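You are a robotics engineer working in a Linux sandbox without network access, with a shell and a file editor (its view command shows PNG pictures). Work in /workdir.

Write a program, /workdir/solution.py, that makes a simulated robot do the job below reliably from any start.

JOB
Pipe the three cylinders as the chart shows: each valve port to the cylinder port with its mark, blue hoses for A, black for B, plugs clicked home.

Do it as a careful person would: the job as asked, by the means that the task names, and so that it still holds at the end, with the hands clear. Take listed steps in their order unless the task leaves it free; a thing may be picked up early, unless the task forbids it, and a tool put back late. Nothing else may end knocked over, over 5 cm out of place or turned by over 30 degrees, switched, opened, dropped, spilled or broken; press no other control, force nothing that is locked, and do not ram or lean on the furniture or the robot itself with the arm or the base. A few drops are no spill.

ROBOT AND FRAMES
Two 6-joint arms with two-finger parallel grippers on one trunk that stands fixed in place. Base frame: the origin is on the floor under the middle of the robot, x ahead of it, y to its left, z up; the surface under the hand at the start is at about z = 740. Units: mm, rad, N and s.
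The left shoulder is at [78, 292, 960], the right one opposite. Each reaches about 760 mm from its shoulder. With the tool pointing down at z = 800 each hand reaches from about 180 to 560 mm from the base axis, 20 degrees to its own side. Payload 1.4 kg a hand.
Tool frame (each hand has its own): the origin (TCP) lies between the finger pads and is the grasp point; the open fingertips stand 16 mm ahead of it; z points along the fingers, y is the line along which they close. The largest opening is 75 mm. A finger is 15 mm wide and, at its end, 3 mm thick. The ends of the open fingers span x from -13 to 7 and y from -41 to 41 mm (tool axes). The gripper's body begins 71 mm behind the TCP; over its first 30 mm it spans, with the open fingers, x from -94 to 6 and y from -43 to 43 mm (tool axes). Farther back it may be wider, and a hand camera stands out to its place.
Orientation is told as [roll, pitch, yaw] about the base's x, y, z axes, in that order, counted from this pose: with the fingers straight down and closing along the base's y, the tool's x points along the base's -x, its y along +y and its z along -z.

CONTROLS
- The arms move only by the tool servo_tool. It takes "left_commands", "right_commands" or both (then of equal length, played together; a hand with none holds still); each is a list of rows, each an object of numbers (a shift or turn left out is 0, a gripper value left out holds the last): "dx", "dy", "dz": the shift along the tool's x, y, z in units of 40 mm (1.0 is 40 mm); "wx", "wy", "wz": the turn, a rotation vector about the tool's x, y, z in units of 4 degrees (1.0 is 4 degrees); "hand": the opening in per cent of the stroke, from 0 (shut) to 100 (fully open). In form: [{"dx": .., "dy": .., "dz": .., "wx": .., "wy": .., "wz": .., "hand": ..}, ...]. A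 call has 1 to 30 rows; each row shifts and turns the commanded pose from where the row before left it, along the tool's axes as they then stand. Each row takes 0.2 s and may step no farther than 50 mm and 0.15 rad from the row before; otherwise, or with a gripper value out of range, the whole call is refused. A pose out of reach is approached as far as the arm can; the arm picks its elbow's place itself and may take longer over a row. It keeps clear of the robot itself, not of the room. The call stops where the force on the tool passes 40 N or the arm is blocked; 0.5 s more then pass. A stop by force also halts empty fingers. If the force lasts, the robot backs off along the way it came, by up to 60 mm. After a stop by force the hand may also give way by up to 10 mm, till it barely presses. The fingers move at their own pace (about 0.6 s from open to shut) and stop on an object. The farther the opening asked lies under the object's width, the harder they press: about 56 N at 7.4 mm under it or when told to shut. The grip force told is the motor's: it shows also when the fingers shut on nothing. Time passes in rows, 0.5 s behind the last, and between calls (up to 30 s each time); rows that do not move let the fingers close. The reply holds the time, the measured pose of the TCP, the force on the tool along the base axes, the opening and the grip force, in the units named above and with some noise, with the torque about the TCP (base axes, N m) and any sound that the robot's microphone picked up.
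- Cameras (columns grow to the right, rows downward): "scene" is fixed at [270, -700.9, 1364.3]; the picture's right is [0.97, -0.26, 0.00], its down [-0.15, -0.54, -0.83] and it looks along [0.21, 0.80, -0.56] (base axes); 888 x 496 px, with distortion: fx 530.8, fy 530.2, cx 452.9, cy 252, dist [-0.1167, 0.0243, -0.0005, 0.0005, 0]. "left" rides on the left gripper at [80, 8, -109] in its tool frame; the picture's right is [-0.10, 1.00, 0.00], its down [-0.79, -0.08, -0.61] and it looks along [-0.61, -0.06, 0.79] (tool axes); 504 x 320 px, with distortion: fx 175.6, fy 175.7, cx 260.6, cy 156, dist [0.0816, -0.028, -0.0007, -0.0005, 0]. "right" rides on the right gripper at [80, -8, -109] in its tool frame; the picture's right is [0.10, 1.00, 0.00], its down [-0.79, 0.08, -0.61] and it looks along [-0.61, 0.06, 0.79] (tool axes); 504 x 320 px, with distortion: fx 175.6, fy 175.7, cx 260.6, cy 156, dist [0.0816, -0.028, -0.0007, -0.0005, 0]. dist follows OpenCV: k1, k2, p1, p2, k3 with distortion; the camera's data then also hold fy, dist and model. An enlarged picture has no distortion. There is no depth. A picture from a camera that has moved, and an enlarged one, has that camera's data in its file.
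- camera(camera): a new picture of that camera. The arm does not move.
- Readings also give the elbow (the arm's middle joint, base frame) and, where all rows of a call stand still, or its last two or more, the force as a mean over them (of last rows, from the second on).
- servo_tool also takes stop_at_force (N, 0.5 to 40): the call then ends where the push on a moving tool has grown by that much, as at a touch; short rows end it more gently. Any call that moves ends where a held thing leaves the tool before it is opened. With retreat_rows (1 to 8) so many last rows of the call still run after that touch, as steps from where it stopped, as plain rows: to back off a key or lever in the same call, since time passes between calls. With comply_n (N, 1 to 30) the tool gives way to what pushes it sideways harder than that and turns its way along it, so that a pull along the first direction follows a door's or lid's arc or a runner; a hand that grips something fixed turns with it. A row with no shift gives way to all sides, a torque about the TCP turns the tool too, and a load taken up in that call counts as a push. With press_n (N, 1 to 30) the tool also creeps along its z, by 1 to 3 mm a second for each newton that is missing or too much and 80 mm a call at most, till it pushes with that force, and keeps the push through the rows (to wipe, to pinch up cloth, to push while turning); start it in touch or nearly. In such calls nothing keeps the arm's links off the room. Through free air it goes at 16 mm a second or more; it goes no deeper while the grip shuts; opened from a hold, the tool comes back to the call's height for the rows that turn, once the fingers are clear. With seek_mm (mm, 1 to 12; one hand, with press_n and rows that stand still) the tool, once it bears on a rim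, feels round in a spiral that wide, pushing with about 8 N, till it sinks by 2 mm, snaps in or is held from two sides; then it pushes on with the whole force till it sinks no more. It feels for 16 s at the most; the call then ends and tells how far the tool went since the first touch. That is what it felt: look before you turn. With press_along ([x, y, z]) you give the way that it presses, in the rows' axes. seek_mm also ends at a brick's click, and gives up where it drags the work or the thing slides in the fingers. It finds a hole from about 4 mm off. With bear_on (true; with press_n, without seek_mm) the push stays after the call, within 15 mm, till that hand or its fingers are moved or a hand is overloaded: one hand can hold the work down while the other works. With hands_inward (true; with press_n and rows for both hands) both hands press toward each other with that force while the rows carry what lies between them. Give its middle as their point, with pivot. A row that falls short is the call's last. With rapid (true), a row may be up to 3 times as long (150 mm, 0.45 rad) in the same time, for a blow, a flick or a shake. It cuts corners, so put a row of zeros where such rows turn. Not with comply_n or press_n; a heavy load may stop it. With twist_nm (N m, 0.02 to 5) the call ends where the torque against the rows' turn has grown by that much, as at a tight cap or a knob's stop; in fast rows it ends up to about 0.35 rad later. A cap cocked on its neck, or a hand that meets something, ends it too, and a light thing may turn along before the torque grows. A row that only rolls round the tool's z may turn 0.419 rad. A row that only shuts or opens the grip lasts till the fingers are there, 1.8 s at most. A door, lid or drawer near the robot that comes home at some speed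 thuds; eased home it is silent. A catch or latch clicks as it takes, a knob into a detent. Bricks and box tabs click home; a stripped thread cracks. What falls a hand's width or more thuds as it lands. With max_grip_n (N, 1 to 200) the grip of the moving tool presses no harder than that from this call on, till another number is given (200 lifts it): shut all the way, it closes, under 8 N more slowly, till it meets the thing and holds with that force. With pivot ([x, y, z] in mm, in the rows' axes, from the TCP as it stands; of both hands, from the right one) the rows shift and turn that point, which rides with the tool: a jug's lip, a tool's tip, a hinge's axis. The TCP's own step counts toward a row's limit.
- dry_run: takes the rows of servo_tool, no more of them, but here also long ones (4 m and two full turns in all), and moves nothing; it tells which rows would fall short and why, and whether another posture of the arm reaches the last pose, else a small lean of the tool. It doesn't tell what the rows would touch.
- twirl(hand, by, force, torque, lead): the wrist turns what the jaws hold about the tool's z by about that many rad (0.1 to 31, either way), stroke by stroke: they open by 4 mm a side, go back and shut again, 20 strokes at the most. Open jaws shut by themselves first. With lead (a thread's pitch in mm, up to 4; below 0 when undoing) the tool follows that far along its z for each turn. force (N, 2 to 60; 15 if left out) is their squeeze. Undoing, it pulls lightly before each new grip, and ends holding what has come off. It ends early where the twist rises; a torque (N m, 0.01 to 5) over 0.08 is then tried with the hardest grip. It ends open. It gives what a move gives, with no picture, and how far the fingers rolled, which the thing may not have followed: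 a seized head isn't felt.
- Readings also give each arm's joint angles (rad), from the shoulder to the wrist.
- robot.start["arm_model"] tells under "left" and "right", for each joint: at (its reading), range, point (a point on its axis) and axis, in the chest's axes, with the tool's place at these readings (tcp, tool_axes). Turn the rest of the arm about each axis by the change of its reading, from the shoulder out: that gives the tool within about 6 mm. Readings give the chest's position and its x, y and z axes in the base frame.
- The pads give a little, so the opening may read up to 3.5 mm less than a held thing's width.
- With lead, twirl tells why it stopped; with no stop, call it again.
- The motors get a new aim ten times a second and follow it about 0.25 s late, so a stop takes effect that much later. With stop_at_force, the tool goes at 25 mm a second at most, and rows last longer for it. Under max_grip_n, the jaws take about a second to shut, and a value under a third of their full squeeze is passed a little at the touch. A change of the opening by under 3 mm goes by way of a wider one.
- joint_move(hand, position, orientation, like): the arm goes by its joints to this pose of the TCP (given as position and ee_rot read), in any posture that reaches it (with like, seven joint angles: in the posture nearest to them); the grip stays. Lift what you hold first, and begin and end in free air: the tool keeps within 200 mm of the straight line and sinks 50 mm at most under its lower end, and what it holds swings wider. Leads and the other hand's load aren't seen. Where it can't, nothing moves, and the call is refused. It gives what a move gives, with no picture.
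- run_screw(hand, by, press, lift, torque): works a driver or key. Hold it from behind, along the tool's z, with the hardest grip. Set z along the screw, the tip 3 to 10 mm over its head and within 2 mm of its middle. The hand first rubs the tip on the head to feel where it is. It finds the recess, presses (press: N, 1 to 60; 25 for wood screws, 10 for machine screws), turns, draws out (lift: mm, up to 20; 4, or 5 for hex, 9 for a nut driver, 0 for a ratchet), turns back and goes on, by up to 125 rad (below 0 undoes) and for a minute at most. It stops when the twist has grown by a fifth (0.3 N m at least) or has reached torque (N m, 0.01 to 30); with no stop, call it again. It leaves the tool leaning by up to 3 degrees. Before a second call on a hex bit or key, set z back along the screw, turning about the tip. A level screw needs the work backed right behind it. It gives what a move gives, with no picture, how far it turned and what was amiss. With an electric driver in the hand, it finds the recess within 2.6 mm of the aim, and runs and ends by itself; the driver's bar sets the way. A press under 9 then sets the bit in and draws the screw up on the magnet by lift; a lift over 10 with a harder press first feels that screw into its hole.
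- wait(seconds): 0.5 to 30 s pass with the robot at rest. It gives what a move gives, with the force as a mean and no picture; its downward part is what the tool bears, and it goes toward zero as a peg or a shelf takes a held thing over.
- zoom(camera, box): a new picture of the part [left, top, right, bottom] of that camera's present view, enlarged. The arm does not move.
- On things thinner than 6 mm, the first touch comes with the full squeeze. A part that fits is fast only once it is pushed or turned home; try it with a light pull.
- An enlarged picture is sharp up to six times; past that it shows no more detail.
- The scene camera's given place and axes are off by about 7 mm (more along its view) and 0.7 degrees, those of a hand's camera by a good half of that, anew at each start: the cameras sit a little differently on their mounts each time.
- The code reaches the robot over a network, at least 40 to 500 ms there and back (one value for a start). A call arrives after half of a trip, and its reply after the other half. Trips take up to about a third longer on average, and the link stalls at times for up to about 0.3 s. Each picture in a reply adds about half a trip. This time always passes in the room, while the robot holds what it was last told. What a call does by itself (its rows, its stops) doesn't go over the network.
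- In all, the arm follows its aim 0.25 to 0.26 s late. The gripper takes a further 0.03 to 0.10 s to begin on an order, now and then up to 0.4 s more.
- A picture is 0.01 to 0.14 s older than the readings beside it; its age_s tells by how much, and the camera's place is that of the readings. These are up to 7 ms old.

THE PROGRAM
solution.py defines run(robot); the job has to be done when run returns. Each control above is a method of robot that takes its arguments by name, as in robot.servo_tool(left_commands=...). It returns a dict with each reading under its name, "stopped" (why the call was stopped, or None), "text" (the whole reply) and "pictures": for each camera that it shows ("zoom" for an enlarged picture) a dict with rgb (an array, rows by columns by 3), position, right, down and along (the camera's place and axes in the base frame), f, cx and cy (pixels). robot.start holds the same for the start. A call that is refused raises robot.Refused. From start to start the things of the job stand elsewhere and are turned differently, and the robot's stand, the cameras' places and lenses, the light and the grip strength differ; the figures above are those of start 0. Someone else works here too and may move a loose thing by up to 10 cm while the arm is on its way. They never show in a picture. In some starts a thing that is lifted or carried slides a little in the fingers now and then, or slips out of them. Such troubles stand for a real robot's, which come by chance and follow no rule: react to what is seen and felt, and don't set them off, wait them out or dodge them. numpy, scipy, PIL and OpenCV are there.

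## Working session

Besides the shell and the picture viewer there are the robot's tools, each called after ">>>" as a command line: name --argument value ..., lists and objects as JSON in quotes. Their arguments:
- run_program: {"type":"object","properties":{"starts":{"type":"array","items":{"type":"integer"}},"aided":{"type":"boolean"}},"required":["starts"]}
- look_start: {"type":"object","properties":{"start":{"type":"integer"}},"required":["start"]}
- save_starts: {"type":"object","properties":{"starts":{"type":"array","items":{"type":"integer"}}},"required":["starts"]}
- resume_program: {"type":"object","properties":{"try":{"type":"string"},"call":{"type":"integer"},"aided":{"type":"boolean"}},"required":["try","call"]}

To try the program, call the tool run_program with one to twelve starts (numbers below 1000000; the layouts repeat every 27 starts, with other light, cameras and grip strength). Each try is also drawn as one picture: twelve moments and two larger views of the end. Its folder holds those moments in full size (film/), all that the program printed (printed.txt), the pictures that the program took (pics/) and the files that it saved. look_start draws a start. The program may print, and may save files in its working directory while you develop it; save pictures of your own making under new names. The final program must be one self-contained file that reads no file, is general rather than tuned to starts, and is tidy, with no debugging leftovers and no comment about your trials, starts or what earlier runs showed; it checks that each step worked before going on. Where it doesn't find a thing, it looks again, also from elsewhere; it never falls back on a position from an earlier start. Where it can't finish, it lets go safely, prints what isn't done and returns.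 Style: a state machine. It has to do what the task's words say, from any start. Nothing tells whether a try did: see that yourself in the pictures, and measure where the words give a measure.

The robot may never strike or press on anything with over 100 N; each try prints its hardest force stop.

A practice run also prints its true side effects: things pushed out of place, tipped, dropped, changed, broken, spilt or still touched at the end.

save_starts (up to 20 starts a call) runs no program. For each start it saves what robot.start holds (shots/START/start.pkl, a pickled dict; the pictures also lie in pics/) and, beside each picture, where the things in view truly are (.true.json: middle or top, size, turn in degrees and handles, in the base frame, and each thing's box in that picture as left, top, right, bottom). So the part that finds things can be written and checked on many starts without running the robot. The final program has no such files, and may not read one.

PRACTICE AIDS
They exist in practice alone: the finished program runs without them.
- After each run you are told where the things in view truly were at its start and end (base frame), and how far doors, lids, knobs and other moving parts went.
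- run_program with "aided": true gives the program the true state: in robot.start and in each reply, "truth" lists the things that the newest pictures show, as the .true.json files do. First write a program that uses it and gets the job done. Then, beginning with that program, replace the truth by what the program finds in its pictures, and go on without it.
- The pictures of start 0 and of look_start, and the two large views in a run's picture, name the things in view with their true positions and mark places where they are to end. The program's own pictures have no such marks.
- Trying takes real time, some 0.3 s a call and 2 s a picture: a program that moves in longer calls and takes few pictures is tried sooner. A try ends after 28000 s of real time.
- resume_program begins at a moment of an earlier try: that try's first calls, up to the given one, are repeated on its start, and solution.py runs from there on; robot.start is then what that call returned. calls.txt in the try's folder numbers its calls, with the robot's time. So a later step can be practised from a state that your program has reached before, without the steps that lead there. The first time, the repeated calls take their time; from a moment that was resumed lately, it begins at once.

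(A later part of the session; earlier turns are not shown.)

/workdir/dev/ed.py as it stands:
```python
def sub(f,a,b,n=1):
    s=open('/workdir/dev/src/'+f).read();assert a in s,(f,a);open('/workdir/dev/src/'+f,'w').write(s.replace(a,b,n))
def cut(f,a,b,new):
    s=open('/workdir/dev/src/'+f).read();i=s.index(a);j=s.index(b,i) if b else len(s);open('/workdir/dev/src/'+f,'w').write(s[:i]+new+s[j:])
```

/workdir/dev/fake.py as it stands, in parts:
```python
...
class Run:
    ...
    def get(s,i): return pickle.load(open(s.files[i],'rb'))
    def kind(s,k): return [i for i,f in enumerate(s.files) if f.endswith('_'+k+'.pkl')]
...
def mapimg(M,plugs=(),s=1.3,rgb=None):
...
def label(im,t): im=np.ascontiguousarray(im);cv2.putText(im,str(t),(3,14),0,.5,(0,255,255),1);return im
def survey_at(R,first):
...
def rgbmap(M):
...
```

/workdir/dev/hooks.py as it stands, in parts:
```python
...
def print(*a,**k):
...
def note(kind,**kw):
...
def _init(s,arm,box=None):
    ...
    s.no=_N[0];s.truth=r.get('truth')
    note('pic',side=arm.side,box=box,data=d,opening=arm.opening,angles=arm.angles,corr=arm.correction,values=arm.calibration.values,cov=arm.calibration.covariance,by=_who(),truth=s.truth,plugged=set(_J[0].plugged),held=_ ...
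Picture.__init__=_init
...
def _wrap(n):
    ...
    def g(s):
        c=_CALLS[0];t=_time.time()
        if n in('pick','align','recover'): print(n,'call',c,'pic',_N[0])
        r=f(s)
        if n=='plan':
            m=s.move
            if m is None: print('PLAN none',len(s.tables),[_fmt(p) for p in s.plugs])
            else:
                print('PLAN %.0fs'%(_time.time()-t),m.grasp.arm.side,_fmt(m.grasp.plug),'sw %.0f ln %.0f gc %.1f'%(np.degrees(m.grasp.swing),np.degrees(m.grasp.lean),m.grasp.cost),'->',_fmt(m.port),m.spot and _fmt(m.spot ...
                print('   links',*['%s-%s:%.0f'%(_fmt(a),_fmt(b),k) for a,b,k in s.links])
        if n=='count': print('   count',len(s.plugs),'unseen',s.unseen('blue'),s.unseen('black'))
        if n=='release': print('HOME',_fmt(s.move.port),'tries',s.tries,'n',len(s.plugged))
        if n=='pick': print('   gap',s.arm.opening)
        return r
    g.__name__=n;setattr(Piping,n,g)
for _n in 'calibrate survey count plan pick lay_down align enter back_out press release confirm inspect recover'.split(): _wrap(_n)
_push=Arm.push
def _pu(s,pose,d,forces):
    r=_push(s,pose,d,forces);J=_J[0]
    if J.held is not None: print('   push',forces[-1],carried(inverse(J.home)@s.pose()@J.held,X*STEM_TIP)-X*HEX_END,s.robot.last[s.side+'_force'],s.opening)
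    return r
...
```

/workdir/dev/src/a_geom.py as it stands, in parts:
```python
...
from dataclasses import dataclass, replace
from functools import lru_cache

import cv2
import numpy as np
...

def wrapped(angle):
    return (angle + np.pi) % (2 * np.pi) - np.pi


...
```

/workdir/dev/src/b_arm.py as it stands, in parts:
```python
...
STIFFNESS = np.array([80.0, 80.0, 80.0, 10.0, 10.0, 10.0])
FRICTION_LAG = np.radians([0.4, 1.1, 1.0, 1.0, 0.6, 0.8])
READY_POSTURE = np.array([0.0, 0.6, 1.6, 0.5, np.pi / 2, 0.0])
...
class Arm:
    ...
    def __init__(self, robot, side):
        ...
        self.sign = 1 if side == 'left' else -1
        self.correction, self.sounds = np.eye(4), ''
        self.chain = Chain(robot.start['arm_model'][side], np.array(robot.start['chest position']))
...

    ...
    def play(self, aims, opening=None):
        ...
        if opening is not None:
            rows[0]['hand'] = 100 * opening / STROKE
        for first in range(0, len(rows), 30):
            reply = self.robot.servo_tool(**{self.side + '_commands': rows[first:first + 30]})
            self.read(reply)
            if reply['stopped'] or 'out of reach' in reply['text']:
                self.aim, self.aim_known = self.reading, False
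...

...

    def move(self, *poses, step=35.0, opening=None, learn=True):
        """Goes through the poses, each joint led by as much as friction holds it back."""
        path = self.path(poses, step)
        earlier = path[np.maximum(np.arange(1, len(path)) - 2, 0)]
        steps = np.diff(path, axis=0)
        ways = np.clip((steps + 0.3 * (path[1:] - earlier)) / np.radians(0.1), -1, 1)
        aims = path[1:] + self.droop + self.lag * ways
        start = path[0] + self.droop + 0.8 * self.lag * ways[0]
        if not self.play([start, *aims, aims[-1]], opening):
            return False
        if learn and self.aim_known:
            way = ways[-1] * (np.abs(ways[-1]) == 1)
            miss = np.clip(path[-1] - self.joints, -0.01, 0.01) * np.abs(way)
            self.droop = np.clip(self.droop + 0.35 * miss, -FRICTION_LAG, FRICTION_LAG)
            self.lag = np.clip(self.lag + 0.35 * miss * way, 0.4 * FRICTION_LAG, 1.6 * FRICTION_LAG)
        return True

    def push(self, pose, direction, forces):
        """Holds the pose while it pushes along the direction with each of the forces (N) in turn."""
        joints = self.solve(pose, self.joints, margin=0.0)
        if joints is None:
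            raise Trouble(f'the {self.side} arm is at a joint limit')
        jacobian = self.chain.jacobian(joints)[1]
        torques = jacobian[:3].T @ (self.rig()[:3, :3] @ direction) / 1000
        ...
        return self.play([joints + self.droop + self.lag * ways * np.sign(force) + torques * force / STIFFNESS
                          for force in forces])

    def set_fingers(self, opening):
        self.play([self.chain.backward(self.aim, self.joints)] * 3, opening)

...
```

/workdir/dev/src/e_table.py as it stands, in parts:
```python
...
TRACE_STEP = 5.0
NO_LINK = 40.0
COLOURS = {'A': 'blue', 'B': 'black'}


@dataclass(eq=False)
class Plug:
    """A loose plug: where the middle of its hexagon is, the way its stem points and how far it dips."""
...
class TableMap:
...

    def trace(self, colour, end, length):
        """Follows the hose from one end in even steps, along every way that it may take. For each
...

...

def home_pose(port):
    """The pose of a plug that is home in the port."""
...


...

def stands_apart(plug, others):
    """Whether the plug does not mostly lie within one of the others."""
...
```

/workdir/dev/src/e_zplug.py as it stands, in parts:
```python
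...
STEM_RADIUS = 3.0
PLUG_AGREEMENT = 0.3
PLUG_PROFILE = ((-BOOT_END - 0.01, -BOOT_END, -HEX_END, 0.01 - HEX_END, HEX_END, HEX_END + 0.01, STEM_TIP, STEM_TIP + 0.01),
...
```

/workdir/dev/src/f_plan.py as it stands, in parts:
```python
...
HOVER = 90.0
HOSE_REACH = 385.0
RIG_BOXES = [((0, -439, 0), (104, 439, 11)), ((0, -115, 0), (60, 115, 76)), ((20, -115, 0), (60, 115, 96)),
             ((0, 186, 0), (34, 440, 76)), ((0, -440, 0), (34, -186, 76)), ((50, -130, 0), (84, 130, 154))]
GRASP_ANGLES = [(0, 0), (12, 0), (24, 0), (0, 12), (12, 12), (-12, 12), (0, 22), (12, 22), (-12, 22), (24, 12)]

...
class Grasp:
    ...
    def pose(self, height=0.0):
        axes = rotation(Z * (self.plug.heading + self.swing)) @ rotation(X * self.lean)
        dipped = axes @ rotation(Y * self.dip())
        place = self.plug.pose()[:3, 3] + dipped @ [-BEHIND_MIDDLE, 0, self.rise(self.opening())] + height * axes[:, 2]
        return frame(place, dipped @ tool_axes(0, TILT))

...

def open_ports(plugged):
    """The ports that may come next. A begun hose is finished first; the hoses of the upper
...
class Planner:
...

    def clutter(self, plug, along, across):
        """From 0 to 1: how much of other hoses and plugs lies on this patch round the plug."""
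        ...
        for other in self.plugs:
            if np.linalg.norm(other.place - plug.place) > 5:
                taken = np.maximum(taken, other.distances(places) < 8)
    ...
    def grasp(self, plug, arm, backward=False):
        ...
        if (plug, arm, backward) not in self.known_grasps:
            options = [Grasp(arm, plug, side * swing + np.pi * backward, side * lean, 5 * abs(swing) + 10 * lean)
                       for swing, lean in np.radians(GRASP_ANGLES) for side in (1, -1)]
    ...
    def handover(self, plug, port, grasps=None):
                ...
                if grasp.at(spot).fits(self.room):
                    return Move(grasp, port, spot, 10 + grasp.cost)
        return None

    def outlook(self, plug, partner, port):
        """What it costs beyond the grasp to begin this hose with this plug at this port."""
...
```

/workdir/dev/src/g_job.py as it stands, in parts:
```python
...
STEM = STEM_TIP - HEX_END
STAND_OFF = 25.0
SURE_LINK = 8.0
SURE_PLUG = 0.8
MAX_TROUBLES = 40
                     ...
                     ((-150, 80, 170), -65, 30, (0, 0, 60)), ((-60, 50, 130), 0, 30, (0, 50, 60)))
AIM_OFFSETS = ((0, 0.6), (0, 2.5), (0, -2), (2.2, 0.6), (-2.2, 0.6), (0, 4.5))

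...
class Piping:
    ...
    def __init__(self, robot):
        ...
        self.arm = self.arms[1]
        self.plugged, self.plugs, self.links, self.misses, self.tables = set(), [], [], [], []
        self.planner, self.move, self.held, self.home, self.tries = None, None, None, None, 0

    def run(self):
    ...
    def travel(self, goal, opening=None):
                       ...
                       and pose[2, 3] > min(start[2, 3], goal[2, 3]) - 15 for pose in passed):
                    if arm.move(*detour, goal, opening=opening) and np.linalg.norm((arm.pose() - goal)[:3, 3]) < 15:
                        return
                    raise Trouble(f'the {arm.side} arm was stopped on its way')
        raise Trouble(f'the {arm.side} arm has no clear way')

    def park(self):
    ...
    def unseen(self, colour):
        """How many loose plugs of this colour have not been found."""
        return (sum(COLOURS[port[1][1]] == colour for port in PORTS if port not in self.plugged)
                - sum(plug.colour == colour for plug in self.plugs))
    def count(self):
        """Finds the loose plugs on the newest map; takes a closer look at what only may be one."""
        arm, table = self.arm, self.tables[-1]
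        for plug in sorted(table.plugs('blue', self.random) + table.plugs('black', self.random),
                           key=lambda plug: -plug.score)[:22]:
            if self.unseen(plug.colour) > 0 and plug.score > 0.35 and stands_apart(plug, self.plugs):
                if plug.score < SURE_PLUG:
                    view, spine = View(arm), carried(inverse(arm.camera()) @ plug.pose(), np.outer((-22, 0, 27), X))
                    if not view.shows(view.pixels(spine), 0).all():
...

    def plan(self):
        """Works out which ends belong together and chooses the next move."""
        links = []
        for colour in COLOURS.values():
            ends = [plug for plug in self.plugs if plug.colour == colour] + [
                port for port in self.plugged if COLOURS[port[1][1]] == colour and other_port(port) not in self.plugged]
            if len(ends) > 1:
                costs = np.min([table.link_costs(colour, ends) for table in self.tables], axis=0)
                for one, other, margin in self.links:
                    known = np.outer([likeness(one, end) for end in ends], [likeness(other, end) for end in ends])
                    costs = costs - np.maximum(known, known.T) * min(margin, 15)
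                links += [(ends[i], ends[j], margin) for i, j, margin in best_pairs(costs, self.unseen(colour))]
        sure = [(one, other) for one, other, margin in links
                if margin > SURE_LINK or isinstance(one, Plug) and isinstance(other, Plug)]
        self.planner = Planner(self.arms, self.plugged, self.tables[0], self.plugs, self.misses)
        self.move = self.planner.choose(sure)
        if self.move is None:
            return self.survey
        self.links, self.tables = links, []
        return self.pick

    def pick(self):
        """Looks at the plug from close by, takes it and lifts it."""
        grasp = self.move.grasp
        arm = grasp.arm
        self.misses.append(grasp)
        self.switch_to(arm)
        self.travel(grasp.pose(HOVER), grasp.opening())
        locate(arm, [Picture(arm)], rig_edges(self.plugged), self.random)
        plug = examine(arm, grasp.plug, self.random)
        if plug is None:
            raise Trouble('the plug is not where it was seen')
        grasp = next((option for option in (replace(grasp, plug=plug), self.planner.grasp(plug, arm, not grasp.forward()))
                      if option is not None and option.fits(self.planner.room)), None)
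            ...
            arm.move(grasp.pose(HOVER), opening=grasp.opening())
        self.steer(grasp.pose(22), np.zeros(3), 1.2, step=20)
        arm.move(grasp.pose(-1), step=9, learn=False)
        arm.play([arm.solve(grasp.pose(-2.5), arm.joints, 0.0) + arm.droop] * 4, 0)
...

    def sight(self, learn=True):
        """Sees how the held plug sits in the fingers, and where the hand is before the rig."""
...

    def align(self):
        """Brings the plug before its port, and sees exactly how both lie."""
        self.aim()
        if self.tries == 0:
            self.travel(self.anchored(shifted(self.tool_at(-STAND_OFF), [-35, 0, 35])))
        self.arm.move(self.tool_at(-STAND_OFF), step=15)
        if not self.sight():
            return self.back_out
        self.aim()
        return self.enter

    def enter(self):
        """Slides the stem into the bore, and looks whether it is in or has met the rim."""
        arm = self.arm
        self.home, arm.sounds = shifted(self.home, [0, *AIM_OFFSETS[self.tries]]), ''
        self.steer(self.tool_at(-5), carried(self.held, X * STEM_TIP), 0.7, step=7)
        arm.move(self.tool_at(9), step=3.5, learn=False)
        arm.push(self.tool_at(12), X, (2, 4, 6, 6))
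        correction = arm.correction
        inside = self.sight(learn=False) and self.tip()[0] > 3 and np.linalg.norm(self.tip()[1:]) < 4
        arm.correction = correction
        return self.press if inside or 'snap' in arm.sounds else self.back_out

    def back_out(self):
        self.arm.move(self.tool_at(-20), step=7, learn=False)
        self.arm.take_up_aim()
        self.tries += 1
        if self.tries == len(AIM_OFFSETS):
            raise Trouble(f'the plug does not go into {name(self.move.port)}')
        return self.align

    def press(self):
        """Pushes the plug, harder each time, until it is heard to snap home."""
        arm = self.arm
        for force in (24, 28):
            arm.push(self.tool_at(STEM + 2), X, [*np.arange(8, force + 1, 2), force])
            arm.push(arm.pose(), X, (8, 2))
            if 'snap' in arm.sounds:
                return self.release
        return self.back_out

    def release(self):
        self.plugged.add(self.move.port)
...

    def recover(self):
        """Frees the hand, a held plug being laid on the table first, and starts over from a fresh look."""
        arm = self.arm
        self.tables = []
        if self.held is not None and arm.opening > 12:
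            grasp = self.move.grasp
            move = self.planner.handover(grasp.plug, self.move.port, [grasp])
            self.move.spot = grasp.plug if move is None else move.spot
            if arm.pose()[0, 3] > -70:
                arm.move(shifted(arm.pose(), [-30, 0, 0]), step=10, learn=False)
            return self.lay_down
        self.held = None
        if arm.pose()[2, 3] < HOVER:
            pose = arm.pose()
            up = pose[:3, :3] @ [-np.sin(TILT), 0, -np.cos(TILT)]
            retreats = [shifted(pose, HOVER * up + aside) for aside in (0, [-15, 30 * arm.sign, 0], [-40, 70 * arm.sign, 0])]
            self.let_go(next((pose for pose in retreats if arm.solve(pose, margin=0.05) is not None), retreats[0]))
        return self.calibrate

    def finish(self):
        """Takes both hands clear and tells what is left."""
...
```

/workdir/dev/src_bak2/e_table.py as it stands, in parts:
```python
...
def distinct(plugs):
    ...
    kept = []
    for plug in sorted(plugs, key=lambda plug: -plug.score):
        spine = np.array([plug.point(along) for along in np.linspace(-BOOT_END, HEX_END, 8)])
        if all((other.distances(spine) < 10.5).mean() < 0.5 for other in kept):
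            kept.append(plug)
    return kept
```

```bash
cd /workdir/dev; cp -r src src_bak3; python3 - <<'E'
from ed import *
# ---- arm
b='b_arm.py'
sub(b,"FRICTION_LAG = np.radians([0.4, 1.1, 1.0, 1.0, 0.6, 0.8])","FRICTION_LAG = np.radians([0.45, 1.05, 0.9, 0.85, 0.6, 0.6])\nMAX_DROOP = np.radians([2.5, 2.5, 2.5, 7, 7, 3])\nMAX_SHORTFALL = 32.0")
sub(b,"self.correction, self.sounds = np.eye(4), ''","self.correction, self.sounds, self.towing = np.eye(4), '', False")
sub(b,'''            rows[0]['hand'] = 100 * opening / STROKE
        for first''','''            rows[0]['hand'] = 100 * opening / STROKE
        return self.send(rows)

    def send(self, rows):
        for first''')
cut(b,"    def move(self","    def push(self",'''    def move(self, *poses, step=35.0, opening=None, learn=True):
        """Goes through the poses, each joint led by as much as friction holds it back. With a hose
        in tow it goes a short way at a time. False if the arm is stopped or held back."""
        path = self.path(poses, min(step, 18) if self.towing else step)
        earlier = path[np.maximum(np.arange(1, len(path)) - 2, 0)]
        steps = np.diff(path, axis=0)
        ways = np.clip((steps + 0.3 * (path[1:] - earlier)) / np.radians(0.1), -1, 1)
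        ways = np.vstack([0.8 * ways[0], ways, ways[-1]])
        path = np.vstack([path, path[-1]])
        for part in np.array_split(np.arange(len(path)), max(len(path) // 4, 1) if self.towing and step > 10 else 1):
            if not self.play(path[part] + self.droop + self.lag * ways[part], opening):
                return False
            if np.linalg.norm((self.pose() - self.pose(path[part[-1]]))[:3, 3]) > MAX_SHORTFALL:
                self.ease()
                return False
        if learn and self.aim_known:
            way = ways[-1] * (np.abs(ways[-1]) == 1)
            miss = (path[-1] - self.joints) * np.abs(way)
            self.droop = np.clip(self.droop + 0.6 * miss, -MAX_DROOP, MAX_DROOP)
            self.lag = np.clip(self.lag + 0.17 * np.clip(miss, -0.015, 0.015) * way, 0.5 * FRICTION_LAG, 1.7 * FRICTION_LAG)
        return True

''')
cut(b,"    def set_fingers",None,'''    def ease(self):
        """Lets the joints rest where they are."""
        self.droop = np.clip(self.droop, -FRICTION_LAG / 2, FRICTION_LAG / 2)
        self.play([self.joints + self.droop])

    def set_fingers(self, opening):
        self.send([{'hand': 100 * opening / STROKE}, {'dx': 0.0}])


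''')
# ---- table
e='e_table.py'
sub(e,"NO_LINK = 40.0\n","NO_LINK = 40.0\nSURE_LINK = 8.0\n")
cut(e,"    def trace(self","def home_pose",'''    def gaps(self, colour):
        """For each spot, what it costs to suppose that a hose of this colour passes there."""
        own = cv2.GaussianBlur(self.layers[colour], (0, 0), 1.0)
        likelihood = np.maximum(own, 0.25 * np.maximum(1 - self.layers['table'], ~self.known))
        likelihood[:int(self.front + 3 - self.low[0])] = 0.45
        return -1.5 * np.log(0.01 + likelihood)


class Trace:
    """Every way that a hose may take on the map from one of its ends, in even steps. Each state is a
    place and a heading, with its cost over the best one of its step and the state that it came from."""

    TURNS = np.array([0, 0.06, -0.06, 0.14, -0.14, 0.26, -0.26, 0.45, -0.45])

    def __init__(self, table, colour, end):
        self.table, self.end, self.gaps = table, end, table.gaps(colour)
        bend = 1.5 * np.log(1 + (self.TURNS / 0.17) ** 2)
        states = table.outlet(end) + grid((-2, 0, 2), (-2, 0, 2), (-0.3, 0, 0.3))
        costs, earlier = np.zeros(len(states)), 0
        steps = [(states, costs, costs, np.full(len(states), -1))]
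        for length in np.arange(TRACE_STEP, HOSE_LENGTH + 90, TRACE_STEP):
            parents = np.repeat(np.arange(len(states)), len(self.TURNS))
            headings = (states[:, 2:] + self.TURNS).ravel()
            ways = TRACE_STEP * np.c_[np.cos(headings), np.sin(headings)]
            places = states[parents, :2] + ways
            costs = (costs[:, None] + bend).ravel() + sum(
                table.sample(self.gaps, places - back * ways, outside=2.0) for back in (0, 0.5)) / 2
            order = np.argsort(costs)
            cells = np.round(np.c_[places / 2, wrapped(headings) / 0.12])[order] @ [1e6, 1e3, 1]
            kept = order[np.sort(np.unique(cells, return_index=True)[1])[:900]]
            kept = kept[costs[kept] < costs.min() + NO_LINK]
            parents, earlier = parents[kept] + earlier, earlier + len(states)
            states, costs = np.c_[places, headings][kept], costs[kept] - costs.min()
            steps.append((states, costs, np.full(len(kept), length), parents))
        self.states, self.costs, self.lengths, self.parents = map(np.concatenate, zip(*steps))

    def route(self, index):
        indices = [index]
        while self.parents[indices[-1]] >= 0:
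            indices.append(self.parents[indices[-1]])
        return self.states[indices[::-1], :2]

    def to(self, other):
        """How badly the map agrees with a hose to that other end, and its route."""
        loose = isinstance(self.end, Plug) and isinstance(other, Plug)
        expected, leeway = (HOSE_LENGTH, 8) if loose else (HOSE_LENGTH + 10, 18)
        miss = self.states - self.table.outlet(other)
        total = self.costs + (miss[:, :2] ** 2).sum(1) / 32 + 2 * wrapped(miss[:, 2] + np.pi) ** 2
        total = total + np.hypot(1, (self.lengths - expected) / leeway) ** 2 / 2
        too_far = np.linalg.norm(miss[0, :2]) > expected + 2 * leeway
        return min(total.min(), NO_LINK) + NO_LINK * too_far, self.route(total.argmin())

    def onward(self):
        """The likeliest route, as far as the hose shows on the table."""
        route = self.route((self.costs + np.abs(self.lengths - HOSE_LENGTH + 40)).argmin())
        faint = np.convolve(self.table.sample(self.gaps, route, outside=2.0) > 0.9, np.ones(9), 'valid') == 9
        return route[:next((k for k in np.flatnonzero(faint) if k > 12), len(route))]


@dataclass(eq=False)
class Hose:
    """A hose's ends (a loose plug, a port, or None if it is not found), its route on the map, and
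    by what margin the ends belong together."""
    ends: tuple
    route: np.ndarray
    margin: float = 0.0

    def reversed(self):
        return Hose(self.ends[::-1], self.route[::-1], self.margin)


''')
sub(e,"def stands_apart",'''def find_hoses(tables, colour, ends, unseen, earlier):
    """Joins the ends of one colour into hoses, by the maps and by which ends belonged together earlier."""
    traces = [[Trace(table, colour, end) for end in ends] for table in tables]
    costs, routes = np.full((len(ends), len(ends)), np.inf), {}
    for row in traces:
        for i, j in combinations(range(len(ends)), 2):
            (there, route), (back, return_route) = row[i].to(ends[j]), row[j].to(ends[i])
            if (there + back) / 2 < costs[i, j]:
                costs[i, j], routes[i, j] = (there + back) / 2, route if there < back else return_route[::-1]
    for hose in earlier:
        known = np.outer(*([likeness(old, end) for end in ends] for old in hose.ends))
        costs = costs - np.maximum(known, known.T) * min(hose.margin, 15)
    hoses = [Hose((ends[i], ends[j]), routes[i, j], margin) for i, j, margin in best_pairs(costs, unseen)
             if margin > SURE_LINK or isinstance(ends[i], Plug) and isinstance(ends[j], Plug)]
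    return hoses + [Hose((end, None), trace.onward()) for end, trace in zip(ends, traces[0])
                    if not any(end in hose.ends for hose in hoses)]


def stands_apart''')
sub('a_geom.py',"from functools import lru_cache\n","from functools import lru_cache\nfrom itertools import combinations\n")
sub('a_geom.py',"def wrapped(",'''def distances_along(points):
    return np.r_[0, np.cumsum(np.linalg.norm(np.diff(points, axis=0), axis=1))]


def wrapped(''')
sub('e_zplug.py',"PLUG_AGREEMENT = 0.3","PLUG_AGREEMENT = 0.37")
# ---- planner
f='f_plan.py'
sub(f,"HOSE_REACH = 385.0\n","HOSE_REACH = 385.0\nPLUG_SPAN = HOSE_LENGTH + 2 * BOOT_END\nOPEN_TABLE = np.array([(-200, -380), (-85, 380)])\n")
sub(f,"dipped @ [-BEHIND_MIDDLE, 0, self.rise(self.opening())] + height * axes[:, 2]\n        return frame(place,",
 "dipped @ [-behind, 0, self.rise(self.opening())] + height * axes[:, 2]\n        return frame(place,")
sub(f,"        dipped = axes @ rotation(Y * self.dip())\n","        dipped, behind = axes @ rotation(Y * self.dip()), BEHIND_MIDDLE - 8 * abs(np.sin(self.swing)) - 6 * abs(self.lean)\n")
sub(f,"5 * abs(swing) + 10 * lean","6 * abs(swing) + 18 * lean")
cut(f,"@dataclass\nclass Move","    def clutter",'''def towed(hand, chain, length):
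    """A hose runs from the hand through a chain of points on the table, the last of which is its
    far end. Returns the chain that is left once it is drawn to no more than this length."""
    points = np.vstack([hand, np.c_[chain, np.zeros(len(chain))]])
    along = distances_along(points)
    return np.vstack([chain[:-1][along[1:-1] < length], [np.interp(length, along, points[:, k]) for k in (0, 1)]])


def hindrance(chain, port):
    """What it costs to take the far end of a hose to this port, if the hose comes from its other port
    through this chain: it may lie badly, or be hooked under loops so that it falls short."""
    ends = [home_pose(end)[:2, 3] - [BOOT_END + 20, 0] for end in (other_port(port), port)]
    needed = distances_along(np.vstack([ends[0], chain[:-1], ends[1]]))[-1] + 40
    return max(needed - 370, 0) / 6 + np.linalg.norm(chain[-1] - np.clip(chain[-1], *OPEN_TABLE)) / 5


@dataclass
class Move:
    """What to take, and the port to put it into or else the spot to lay it down on. On the way it
    may have to be drawn to a pose. With no port, it is a hose that is taken, by its middle."""
    grasp: Grasp
    port: tuple
    spot: Plug = None
    draw: np.ndarray = None
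    cost: float = 0.0


class Planner:
    """Chooses the next move from one look at the table."""

    def __init__(self, arms, plugged, table, plugs, misses):
        self.arms, self.plugged, self.table, self.plugs, self.misses = arms, plugged, table, plugs, misses
        self.room, self.known_grasps = Room(plugged), {}
        self.hoses = np.maximum(table.layers['blue'], table.layers['black'])
        self.inserters = {port: [arm for arm in arms if insertion(
            arm, port, Grasp(arm, Plug('', np.zeros(2), 0)).held(), self.room) is not None] for port in PORTS if port not in plugged}
        self.loops = np.vstack([np.zeros((1, 2))] + [
            Trace(table, colour_of(port), port).to(other_port(port))[1]
            for port in plugged if port[0] == 'valve' and other_port(port) in plugged])

    def chain(self, route, far_end):
        """Where a route passes under the loops of finished hoses, and then its far end."""
        under = np.linalg.norm(route[:, None] - self.loops, axis=2).min(1) < 4
        return np.vstack([route[under], far_end.place if isinstance(far_end, Plug) else route[-1]])

''')
sub(f,"def open_ports(",'''def colour_of(port):
    return COLOURS[port[1][1]]


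def open_ports(''')
sub(f,"return Move(grasp, port, spot, 10 + grasp.cost)","return Move(grasp, port, spot, cost=10 + grasp.cost)")
cut(f,"    def outlook",None,'''    def draws(self, hose, port):
        """The ways to bring the first end of a hose to this port, straight or by a place where it draws
        the hose out from under the loops: the cost, that place and the chain left; the best first."""
        start, goal = hose.ends[0].pose()[:3, 3], home_pose(port)[:3, 3]
        chain, options = self.chain(hose.route, hose.ends[1]), []
        for place in [start] + [np.array([x, y, z]) for x, z in ((np.clip(start[0], -220, -120), 100), (-230, 190))
                                for y in range(-480, 481, 40)]:
            left = towed(goal, towed(place, chain, PLUG_SPAN), PLUG_SPAN)
            detour = distances_along([start, place, goal])[-1] - np.linalg.norm(goal - start)
            doubling = (len(chain) > 1) * (1 - unit(place[:2] - chain[0]) @ unit(start[:2] - chain[0]))
            options.append((hindrance(left, other_port(port)) + detour / 120 + 2 * doubling,
                            None if place is start else place, left))
        return sorted(options, key=lambda option: option[0])

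    def draw_pose(self, grasp, place):
        """A pose of the tool that holds the plug at this place, or None."""
        for heading in grasp.plug.heading * np.array([1, 0.6, 0.3, 0, -0.4]) * grasp.forward():
            pose = level_frame(place, heading) @ inverse(grasp.held())
            if grasp.forward() and self.room.admits(grasp.arm, [pose], 16, margin=15):
                return pose
        return None

    def outlook(self, hose, port):
        """What it costs, beyond the moves themselves, to begin this hose at this port: hoses near the
        rig go first, before loops lie over them, and a hose should not have to cross itself."""
        here, there, first, last = PORTS[port], PORTS[other_port(port)], hose.route[0], hose.route[-1]
        crossed = (first[1] - last[1]) * (here[1] - there[1]) < 0
        cost = crossed * abs(here[1] - there[1]) / 15 + np.linalg.norm(here[:2] - first) / 150
        cost += np.interp(max(first[0], last[0]), (-280, -90, -25), (35, 22, 0)) + 12 * (hose.ends[1] is None)
        return cost + 4 * sum(other is not hose.ends[0] and other.place[0] > -85 and abs(other.place[1] - here[1]) < 110
                              for other in self.plugs)

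    def carry(self, plug, port):
        """The best move that takes the plug to the port or nearer to it, or None."""
        grasp = self.direct(plug, port)
        return self.handover(plug, port) if grasp is None else Move(grasp, port, cost=grasp.cost)

    def begin(self, hose, port):
        """The best move that begins this hose at this port, its cost counting the other end too; or None."""
        move, partner = self.carry(hose.ends[0], port), hose.ends[1]
        if move is None:
            return None
        for cost, place, chain in self.draws(hose, port):
            move.draw = None if place is None else self.draw_pose(move.grasp, place)
            if place is None or move.draw is not None:
                break
        if partner is None or np.linalg.norm(chain[-1] - partner.place) > 5:
            way = chain[-1] - np.vstack([PORTS[port][:2] if place is None else place[:2], chain])[-2]
            partner = Plug(move.grasp.plug.colour, chain[-1], np.arctan2(way[1], way[0]))
        grasp = self.direct(partner, other_port(port))
        move.cost += cost + self.outlook(hose, port) + (8 if grasp is None else grasp.cost / 2)
        return move

    def drag(self, hose):
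        """A move that takes the hose itself and draws its far end out into the open, or None."""
        near, far_end = hose.ends
        route, anchored, options = hose.route, not isinstance(near, Plug), []
        hidden = 0 if far_end else max(HOSE_LENGTH - distances_along(route)[-1], 0)
        for k in range(20 if anchored else 8, len(route) - 3, 3):
            way, length = route[k + 2] - route[k - 2], k * TRACE_STEP
            piece = Plug('', route[k], np.arctan2(way[1], way[0]))
            chain = self.chain(route[k + 3:], far_end)
            if hidden > 50:
                chain = np.vstack([chain, chain[-1] + hidden * unit(route[-1] - route[-4])])
            crowding = 15 * self.clutter(piece, np.arange(-14, 15, 4), (-19, -16, -13, -10, 10, 13, 16, 19))
            for place in grid((-100, -150, -200), route[k, 1] + np.arange(-320, 321, 40), [60]):
                left = towed(place, chain, HOSE_LENGTH - length + BOOT_END)
                in_reach = not anchored or np.linalg.norm(place - home_pose(near)[:3, 3] + X * BOOT_END) < length - 25
                if in_reach and np.linalg.norm(left[-1] - chain[-1]) > 40:
                    cost = hindrance(left, other_port(near)) if anchored else np.linalg.norm(
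                        left[-1] - np.clip(left[-1], *OPEN_TABLE)) / 5
                    options.append((cost + crowding + np.linalg.norm(place[:2] - route[k]) / 100, piece, place))
        best = None
        for cost, piece, place in sorted(options, key=lambda option: option[0]):
            if best is not None and cost > best.cost:
                break
            for grasp in filter(None, (self.grasp(piece, arm, backward) for arm in self.arms for backward in (False, True))):
                spot = Plug('', place[:2], piece.heading)
                if (best is None or cost + grasp.cost < best.cost) and replace(grasp, plug=spot).fits(self.room):
                    best = Move(grasp, None, spot, cost=cost + grasp.cost)
        return best

    def choose(self, hoses, hooked, may_drag):
        """The cheapest move, or None if there is none."""
        hoses, ports = hoses + [hose.reversed() for hose in hoses], open_ports(self.plugged)
        begun = [other_port(port) for port in ports if other_port(port) in self.plugged]
        moves = [self.carry(hose.ends[1], other_port(hose.ends[0])) for hose in hoses
                 if hose.ends[0] in begun and hose.ends[1] is not None]
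        loose = [hose for hose in hoses if all(end is None or isinstance(end, Plug) for end in hose.ends) and hose.ends[0]]
        wishes = [(self.outlook(hose, port) + self.draws(hose, port)[0][0], hose, port) for hose in loose for port in ports
                  if hose.ends[0].colour == colour_of(port) and other_port(port) not in self.plugged]
        for least, hose, port in sorted(wishes, key=lambda wish: wish[0]):
            if not any(move is not None and move.cost < least for move in moves):
                moves.append(self.begin(hose, port))
        best = min(filter(None, moves), key=lambda move: move.cost, default=None)
        if hooked or may_drag and (best is None or best.grasp.cost > 22):
            drags = [self.drag(hose) for hose in ([hose for hose in hoses if hose.ends[0] in begun] or loose)]
            return min(filter(None, drags), key=lambda move: move.cost, default=best)
        return best


''')
sub(f,"            if np.linalg.norm(other.place - plug.place) > 5:","            if not plug.colour or np.linalg.norm(other.place - plug.place) > 5:")
# ---- job
g='g_job.py'
sub(g,"SURE_LINK = 8.0\n","")
sub(g,"STAND_OFF = 25.0","STAND_OFF = 18.0")
sub(g,"AIM_OFFSETS = ((0, 0.6), (0, 2.5), (0, -2), (2.2, 0.6), (-2.2, 0.6), (0, 4.5))","MAX_TRIES = 7")
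sub(g,"self.plugged, self.plugs, self.links,","self.plugged, self.plugs, self.hoses,")
sub(g,"self.tries = None, None, None, None, 0","self.tries = None, None, None, None, 0\n        self.offset, self.hooked, self.fumbles = np.zeros(3), False, 0")
sub(g,'''                    if arm.move(*detour, goal, opening=opening) and np.linalg.norm((arm.pose() - goal)[:3, 3]) < 15:
                        return
                    raise Trouble(f'the {arm.side} arm was stopped on its way')
        raise Trouble(f'the {arm.side} arm has no clear way')
''','''                    return self.go(*detour, goal, opening=opening)
        raise Trouble(f'the {arm.side} arm has no clear way')

    def go(self, *poses, **manner):
        if not self.arm.move(*poses, **manner):
            self.hooked = self.held is not None and self.arm.opening > 12 and other_port(self.move.port) in self.plugged
            raise Trouble(f'the {self.arm.side} arm was held back on its way')

    def steer(self, goal, point, tolerance, step):
        """Moves until a point of the tool is on the line along which it has to go on."""
        for _ in range(5):
            self.go(goal, step=step)
            miss = carried(self.arm.pose(), point) - carried(goal, point)
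            if np.linalg.norm(miss * ([0.3, 1, 1] if self.held is not None else [1, 1, 0.3])) < tolerance:
                break

    def close_on(self, grasp):
        """From above the thing: goes down until the fingertips touch the table, and shuts them."""
        arm = self.arm
        self.steer(grasp.pose(22), np.zeros(3), 1.2, step=20)
        arm.move(grasp.pose(-2), step=9, learn=False)
        arm.push(grasp.pose(grasp.rise(16) - grasp.rise(grasp.opening()) - 2), -Z, [2] * 4, opening=0)

    def let_go(self, retreat):
        self.arm.ease()
        self.arm.set_fingers(26)
        self.held, self.arm.towing, self.fumbles = None, False, 0
        self.arm.move(retreat, step=18, learn=False)

    def check_grip(self):
        if self.arm.opening < 12:
            raise Trouble('the plug slipped from the fingers')
''')
sub(b,"def push(self, pose, direction, forces):","def push(self, pose, direction, forces, opening=None):");sub(b,"for force in forces])","for force in forces], opening)")
sub(g,"sum(COLOURS[port[1][1]] == colour","sum(colour_of(port) == colour")
sub(g,"key=lambda plug: -plug.score)[:22]:\n            if self.unseen(plug.colour) > 0 and plug.score > 0.35 and stands_apart(plug, self.plugs):\n                if plug.score < SURE_PLUG:\n",
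 "key=lambda plug: -plug.score):\n            if self.unseen(plug.colour) > 0 and plug.score > 0.4 and looks < 10 and stands_apart(plug, self.plugs):\n                if plug.score < SURE_PLUG:\n                    looks += 1\n")
sub(g,"arm, table = self.arm, self.tables[-1]","arm, table, looks = self.arm, self.tables[-1], 0")
cut(g,"    def plan(self)","    def pick(self)",'''    def plan(self):
        """Works out which ends belong together and chooses the next move."""
        hoses = []
        for colour in COLOURS.values():
            ends = [plug for plug in self.plugs if plug.colour == colour] + [
                port for port in self.plugged if colour_of(port) == colour and other_port(port) not in self.plugged]
            hoses += find_hoses(self.tables, colour, ends, self.unseen(colour), self.hoses)
        self.planner = Planner(self.arms, self.plugged, self.tables[0], self.plugs, self.misses)
        self.move = self.planner.choose(hoses, self.hooked, may_drag=len(self.tables) > 1 or len(self.misses) > 1)
        if self.move is None:
            return self.survey
        self.hoses, self.tables, self.hooked = [hose for hose in hoses if hose.ends[1]], [], False
        self.misses.append(self.move.grasp)
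        self.switch_to(self.move.grasp.arm)
        self.travel(self.move.grasp.pose(HOVER), self.move.grasp.opening())
        locate(self.arm, [Picture(self.arm)], rig_edges(self.plugged), self.random)
        return self.pick if self.move.port else self.drag

    def drag(self):
        """Takes a hose, and draws it over the table until its plug lies where it can be taken."""
        arm, grasp = self.arm, self.move.grasp
        self.close_on(grasp)
        if not 0.7 < arm.opening < 6.5:
            raise Trouble(f'the fingers shut to {arm.opening:.0f} mm, not on one hose')
        arm.towing = True
        arm.move(grasp.pose(45), replace(grasp, plug=self.move.spot).pose(50), learn=False)
        low = arm.pose()
        low[2, 3] = 40 if low[0, 3] < -60 else low[2, 3]
        arm.move(low, learn=False)
        self.let_go(shifted(low, HOVER * Z))
        return self.survey

''')
cut(g,"        grasp = self.move.grasp\n        arm = grasp.arm","        plug = examine(arm, grasp","        arm, grasp = self.arm, self.move.grasp\n")
cut(g,"        self.steer(grasp.pose(22), np.zeros(3), 1.2, step=20)\n        arm.move(grasp.pose(-1)","    def sight(self",'''        self.close_on(grasp)
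        if not 13 < arm.opening < 18.2:
            raise Trouble(f'the fingers shut to {arm.opening:.0f} mm, not on the plug alone')
        self.held, arm.towing = grasp.held(), True
        self.go(self.anchored(grasp.pose(HOVER)))
        return self.draw

    def draw(self):
        """Draws the hose out from under the loops that lie over it, as far as it comes."""
        if self.move.draw is not None:
            try:
                self.travel(self.move.draw)
            except Trouble as trouble:
                print(f'draw: {trouble}')
        self.check_grip()
        return self.align if self.move.spot is None else self.lay_down

    def lay_down(self):
        """Lays the held plug on the chosen spot, to be taken anew."""
        spot = self.move.grasp.at(self.move.spot)
        self.travel(self.anchored(spot.pose(50)))
        self.arm.move(spot.pose(2), step=18, learn=False)
        self.let_go(shifted(self.arm.pose(), HOVER * Z))
        self.relink(self.move.spot)
        return self.survey

    def relink(self, end):
        """Notes where the plug that was taken is now."""
        for hose in self.hoses:
            hose.ends = tuple(end if old is self.move.grasp.plug else old for old in hose.ends)

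''')
cut(g,"    def align(self)","    def release",'''    def align(self):
        """Brings the plug before its port, and sees exactly how both lie."""
        self.aim()
        self.travel(self.anchored(shifted(self.tool_at(-STAND_OFF), [-35, 0, 35])))
        for gap in (STAND_OFF, STAND_OFF + 20):
            self.steer(self.tool_at(-gap), np.zeros(3), 5, step=15)
            if self.sight():
                self.aim()
                self.tries, self.offset = 0, 0.6 * Z
                return self.enter
        raise Trouble('the rig is not made out from before the port')

    def enter(self):
        """Slides the stem into the bore, and looks whether it is in. If it has met the rim instead,
        the next aim allows for how far off it was."""
        arm, correction = self.arm, self.arm.correction
        arm.sounds = ''
        self.steer(shifted(self.tool_at(-4), self.offset), carried(self.held, X * STEM_TIP), 0.8, step=7)
        arm.move(shifted(self.tool_at(9), self.offset), step=3.5, learn=False)
        arm.push(shifted(self.tool_at(11), self.offset), X, (2, 4, 5, 5))
        seen, tip = self.sight(learn=False), self.tip()
        arm.correction = correction
        if 'snap' in arm.sounds or seen and tip[0] > 4 and np.linalg.norm(tip[1:]) < 2.5:
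            return self.press
        miss = seen * tip + self.random.normal(0, 0.3 * self.tries, 3)
        self.offset = np.clip(self.offset - 0.8 * miss, -9, 9) * [0, 1, 1]
        return self.back_out

    def back_out(self):
        self.arm.move(shifted(self.arm.pose(), -X * (max(self.tip()[0], 0) + 14)), step=7, learn=False)
        self.arm.take_up_aim()
        self.tries += 1
        if self.tries == MAX_TRIES:
            raise Trouble(f'the plug does not go into {name(self.move.port)}')
        self.aim()
        return self.enter

    def press(self):
        """Pushes the plug, harder each time, until it is heard to snap home."""
        arm = self.arm
        for force in (24, 28):
            arm.push(shifted(self.tool_at(STEM + 2), self.offset / 2), X, [*np.arange(8, force + 1, 2), force])
            arm.push(arm.pose(), X, (8, 2))
            if 'snap' in arm.sounds:
                return self.release
        return self.back_out

''')
cut(g,"    def recover(self)","    def finish",'''    def recover(self):
        """Frees the hand, a held plug being laid on the table first, and starts over from a fresh look."""
        arm, pose = self.arm, self.arm.pose()
        self.tables, self.fumbles = [], self.fumbles + 1
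        if self.held is not None and arm.opening > 12 and self.fumbles < 4:
            grasp, plug = self.move.grasp, pose @ self.held
            move = self.planner.handover(grasp.plug, self.move.port, [grasp]) if self.fumbles == 1 else None
            below = Plug(grasp.plug.colour, np.clip(plug[:2, 3], *OPEN_TABLE), np.arctan2(plug[1, 0], plug[0, 0]))
            self.move.spot = below if self.fumbles > 1 else grasp.plug if self.hooked or move is None else move.spot
            if pose[0, 3] > -70 and pose[2, 3] > 40:
                arm.move(shifted(pose, -30 * X), step=10, learn=False)
            return self.lay_down
        if pose[2, 3] < HOVER or arm.towing:
            up = pose[:3, :3] @ [-np.sin(TILT), 0, -np.cos(TILT)]
            retreats = [shifted(pose, HOVER * up + aside) for aside in (0, [-15, 30 * arm.sign, 0], [-40, 70 * arm.sign, 0])]
            self.let_go(next((retreat for retreat in retreats if arm.solve(retreat, margin=0.05) is not None), pose))
        self.fumbles = 0
        return self.calibrate

''')
s=open('hooks.py').read()
s=s.replace("'calibrate survey count plan","'calibrate survey count drag draw plan").replace("_fmt(m.port),m.spot and _fmt(m.spot),'c %.0f'%m.cost)","_fmt(m.port) if m.port else 'DRAG',m.spot and _fmt(m.spot),'c %.0f'%m.cost,'' if m.draw is None else 'draw %s'%m.draw[:3,3].round())")
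s=s.replace("print('   links',*['%s-%s:%.0f'%(_fmt(a),_fmt(b),k) for a,b,k in s.links])","print('   links',*['%s-%s:%.0f'%(*map(_fmt,h.ends),h.margin) for h in s.hoses])")
s=s.replace("if n in('pick','align','recover')","if n in('pick','align','recover','drag','enter')").replace("if n=='pick': print('   gap'","if n in('pick','drag'): print('   gap'")
s=s.replace("def _pu(s,pose,d,forces):\n    r=_push(s,pose,d,forces)","def _pu(s,pose,d,forces,**k):\n    r=_push(s,pose,d,forces,**k)").replace("if J.held is not None: print('   push'","if J.held is not None and d[0]: print('   push'")
s=s.replace("        r=f(s)\n        if n=='plan':\n            m=s.move\n","        r=f(s)\n        if False:\n            m=s.move\n")
i=s.index("        if False:");j=s.index("        if n=='count'");s=s[:i]+s[j:]
s=s.replace("_push=Arm.push",'''_ch=Planner.choose
def choose(s,hoses,*a,**k):
    t=_time.time();m=_ch(s,hoses,*a,**k);F=lambda e:'?' if e is None else _fmt(e)
    note('plan',hoses=[(h.ends,h.route,h.margin) for h in hoses] and [([(e.colour,e.place,e.heading,e.score,e.height,e.dip) if isinstance(e,Plug) else e for e in h.ends],h.route,h.margin) for h in hoses],loops=s.loops,args=(a,k))
    if m is None: print('PLAN none',len(_J[0].tables),'pic',_N[0])
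    else: print('PLAN %.0fs'%(_time.time()-t),m.grasp.arm.side,_fmt(m.grasp.plug),'sw %.0f ln %.0f gc %.1f'%(np.degrees(m.grasp.swing),np.degrees(m.grasp.lean),m.grasp.cost),'->',_fmt(m.port) if m.port else 'DRAG',m.spot and _fmt(m.spot),'c %.0f'%m.cost,'' if m.draw is None else 'draw %s'%m.draw[:3,3].round(),'pic',_N[0])
    print('   links',*['%s-%s:%.0f'%(*map(F,h.ends),h.margin) for h in hoses]);return m
Planner.choose=choose
_push=Arm.push''')
s=s.replace("colour=_J[0].move and _J[0].move.grasp.plug.colour)","colour=_J[0].move and _J[0].move.grasp.plug.colour,other={a.side:(a.calibration.values,) for a in _J[0].arms})")
open('hooks.py','w').write(s)
E
python3 build.py; cat > pl.py <<'E'
from fake import *
import time
# pl.py run:picno[:h] ... offline planning on a recorded survey
ims=[];rnd=np.random.default_rng(0)
def F(e): return '?' if e is None else '%s(%.0f,%.0f,%.0f)'%(e.colour[:3],*e.place,np.degrees(e.heading)) if isinstance(e,Plug) else e[0][0]+e[1]
for arg in sys.argv[1:]:
    n,k,*opt=arg.split(':');R=Run(n);first=[s for s in surveys(R) if s<=int(k)][-1]
    for i in R.kind('pic'):
        if i<first and (r:=R.get(i))['box'] is None: R.arms[r['side']].calibration.values=r['values']
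    M=survey_at(R,first);P=[];plugged=M.plugged;un=lambda c:sum(colour_of(p)==c for p in PORTS if p not in plugged)-sum(p.colour==c for p in P)
    for p in sorted(M.plugs('blue',rnd)+M.plugs('black',rnd),key=lambda p:-p.score):
        if p.score>.715 and un(p.colour)>0 and stands_apart(p,P): P.append(p)
    t=time.time();H=[]
    for c in COLOURS.values(): H+=find_hoses([M],c,[p for p in P if p.colour==c]+[p for p in plugged if colour_of(p)==c and other_port(p) not in plugged],un(c),[])
    t1=time.time();PL=Planner(list(R.arms.values()),plugged,M,P,[]);m=PL.choose(H,'h' in opt,True)
    print(arg,'%.1fs %.1fs'%(t1-t,time.time()-t1),*['%s-%s:%.0f'%(*map(F,h.ends),h.margin) for h in H if not all(isinstance(e,Plug) for e in h.ends)])
    im=mapimg(M,P,1.0,rgbmap(M))
    for q in PL.loops: cv2.circle(im,M.f(q),1,(255,255,255),-1)
    for h in H:
        for q in h.route: cv2.circle(im,M.f(q),1,(0,255,255),-1)
    if m:
        print('  ->',m.grasp.arm.side,F(m.grasp.plug),m.port and F(m.port),m.spot and F(m.spot),m.draw is not None and m.draw[:3,3].round(),'c %.0f'%m.cost)
        pts=[m.grasp.plug.place]+([m.draw[:2,3]] if m.draw is not None else [])+[m.spot.place if m.spot else PORTS[m.port][:2]]
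        for a,b in zip(pts,pts[1:]): cv2.arrowedLine(im,M.f(a),M.f(b),(0,0,255),1,tipLength=.05)
    ims.append(label(im[:305,60:-60],arg))
mont(ims,'/workdir/v/a.png',1)
E
python3 pl.py 023_start9:344:h 023_start1:204 023_start0:800 023_start4:344:h 023_start5:359:h 2>&1 | tail -12
```

```text
023_start9:344:h 2.2s 0.9s bla(-116,-154,-106)-v3B:39
  -> right bla(-116,-154,-106) c3B None False c 1
023_start1:204 3.2s 0.8s bla(-85,267,38)-?:0 v1B-?:0
023_start0:800 0.9s 1.5s blu(-216,190,72)-v2A:40 v2B-?:0
  -> left blu(-216,190,72) c2A None False c 0
023_start4:344:h 2.7s 1.4s blu(-138,190,-147)-?:0 bla(-93,236,90)-v1B:79
  -> right (-98,63,79) None (-100,23,79) False c 0
023_start5:359:h 1.9s 2.1s blu(-131,194,44)-v2A:40 bla(-121,-126,-118)-v2B:40
  -> right (-100,-86,-115) None (-100,-46,-115) False c 0
```

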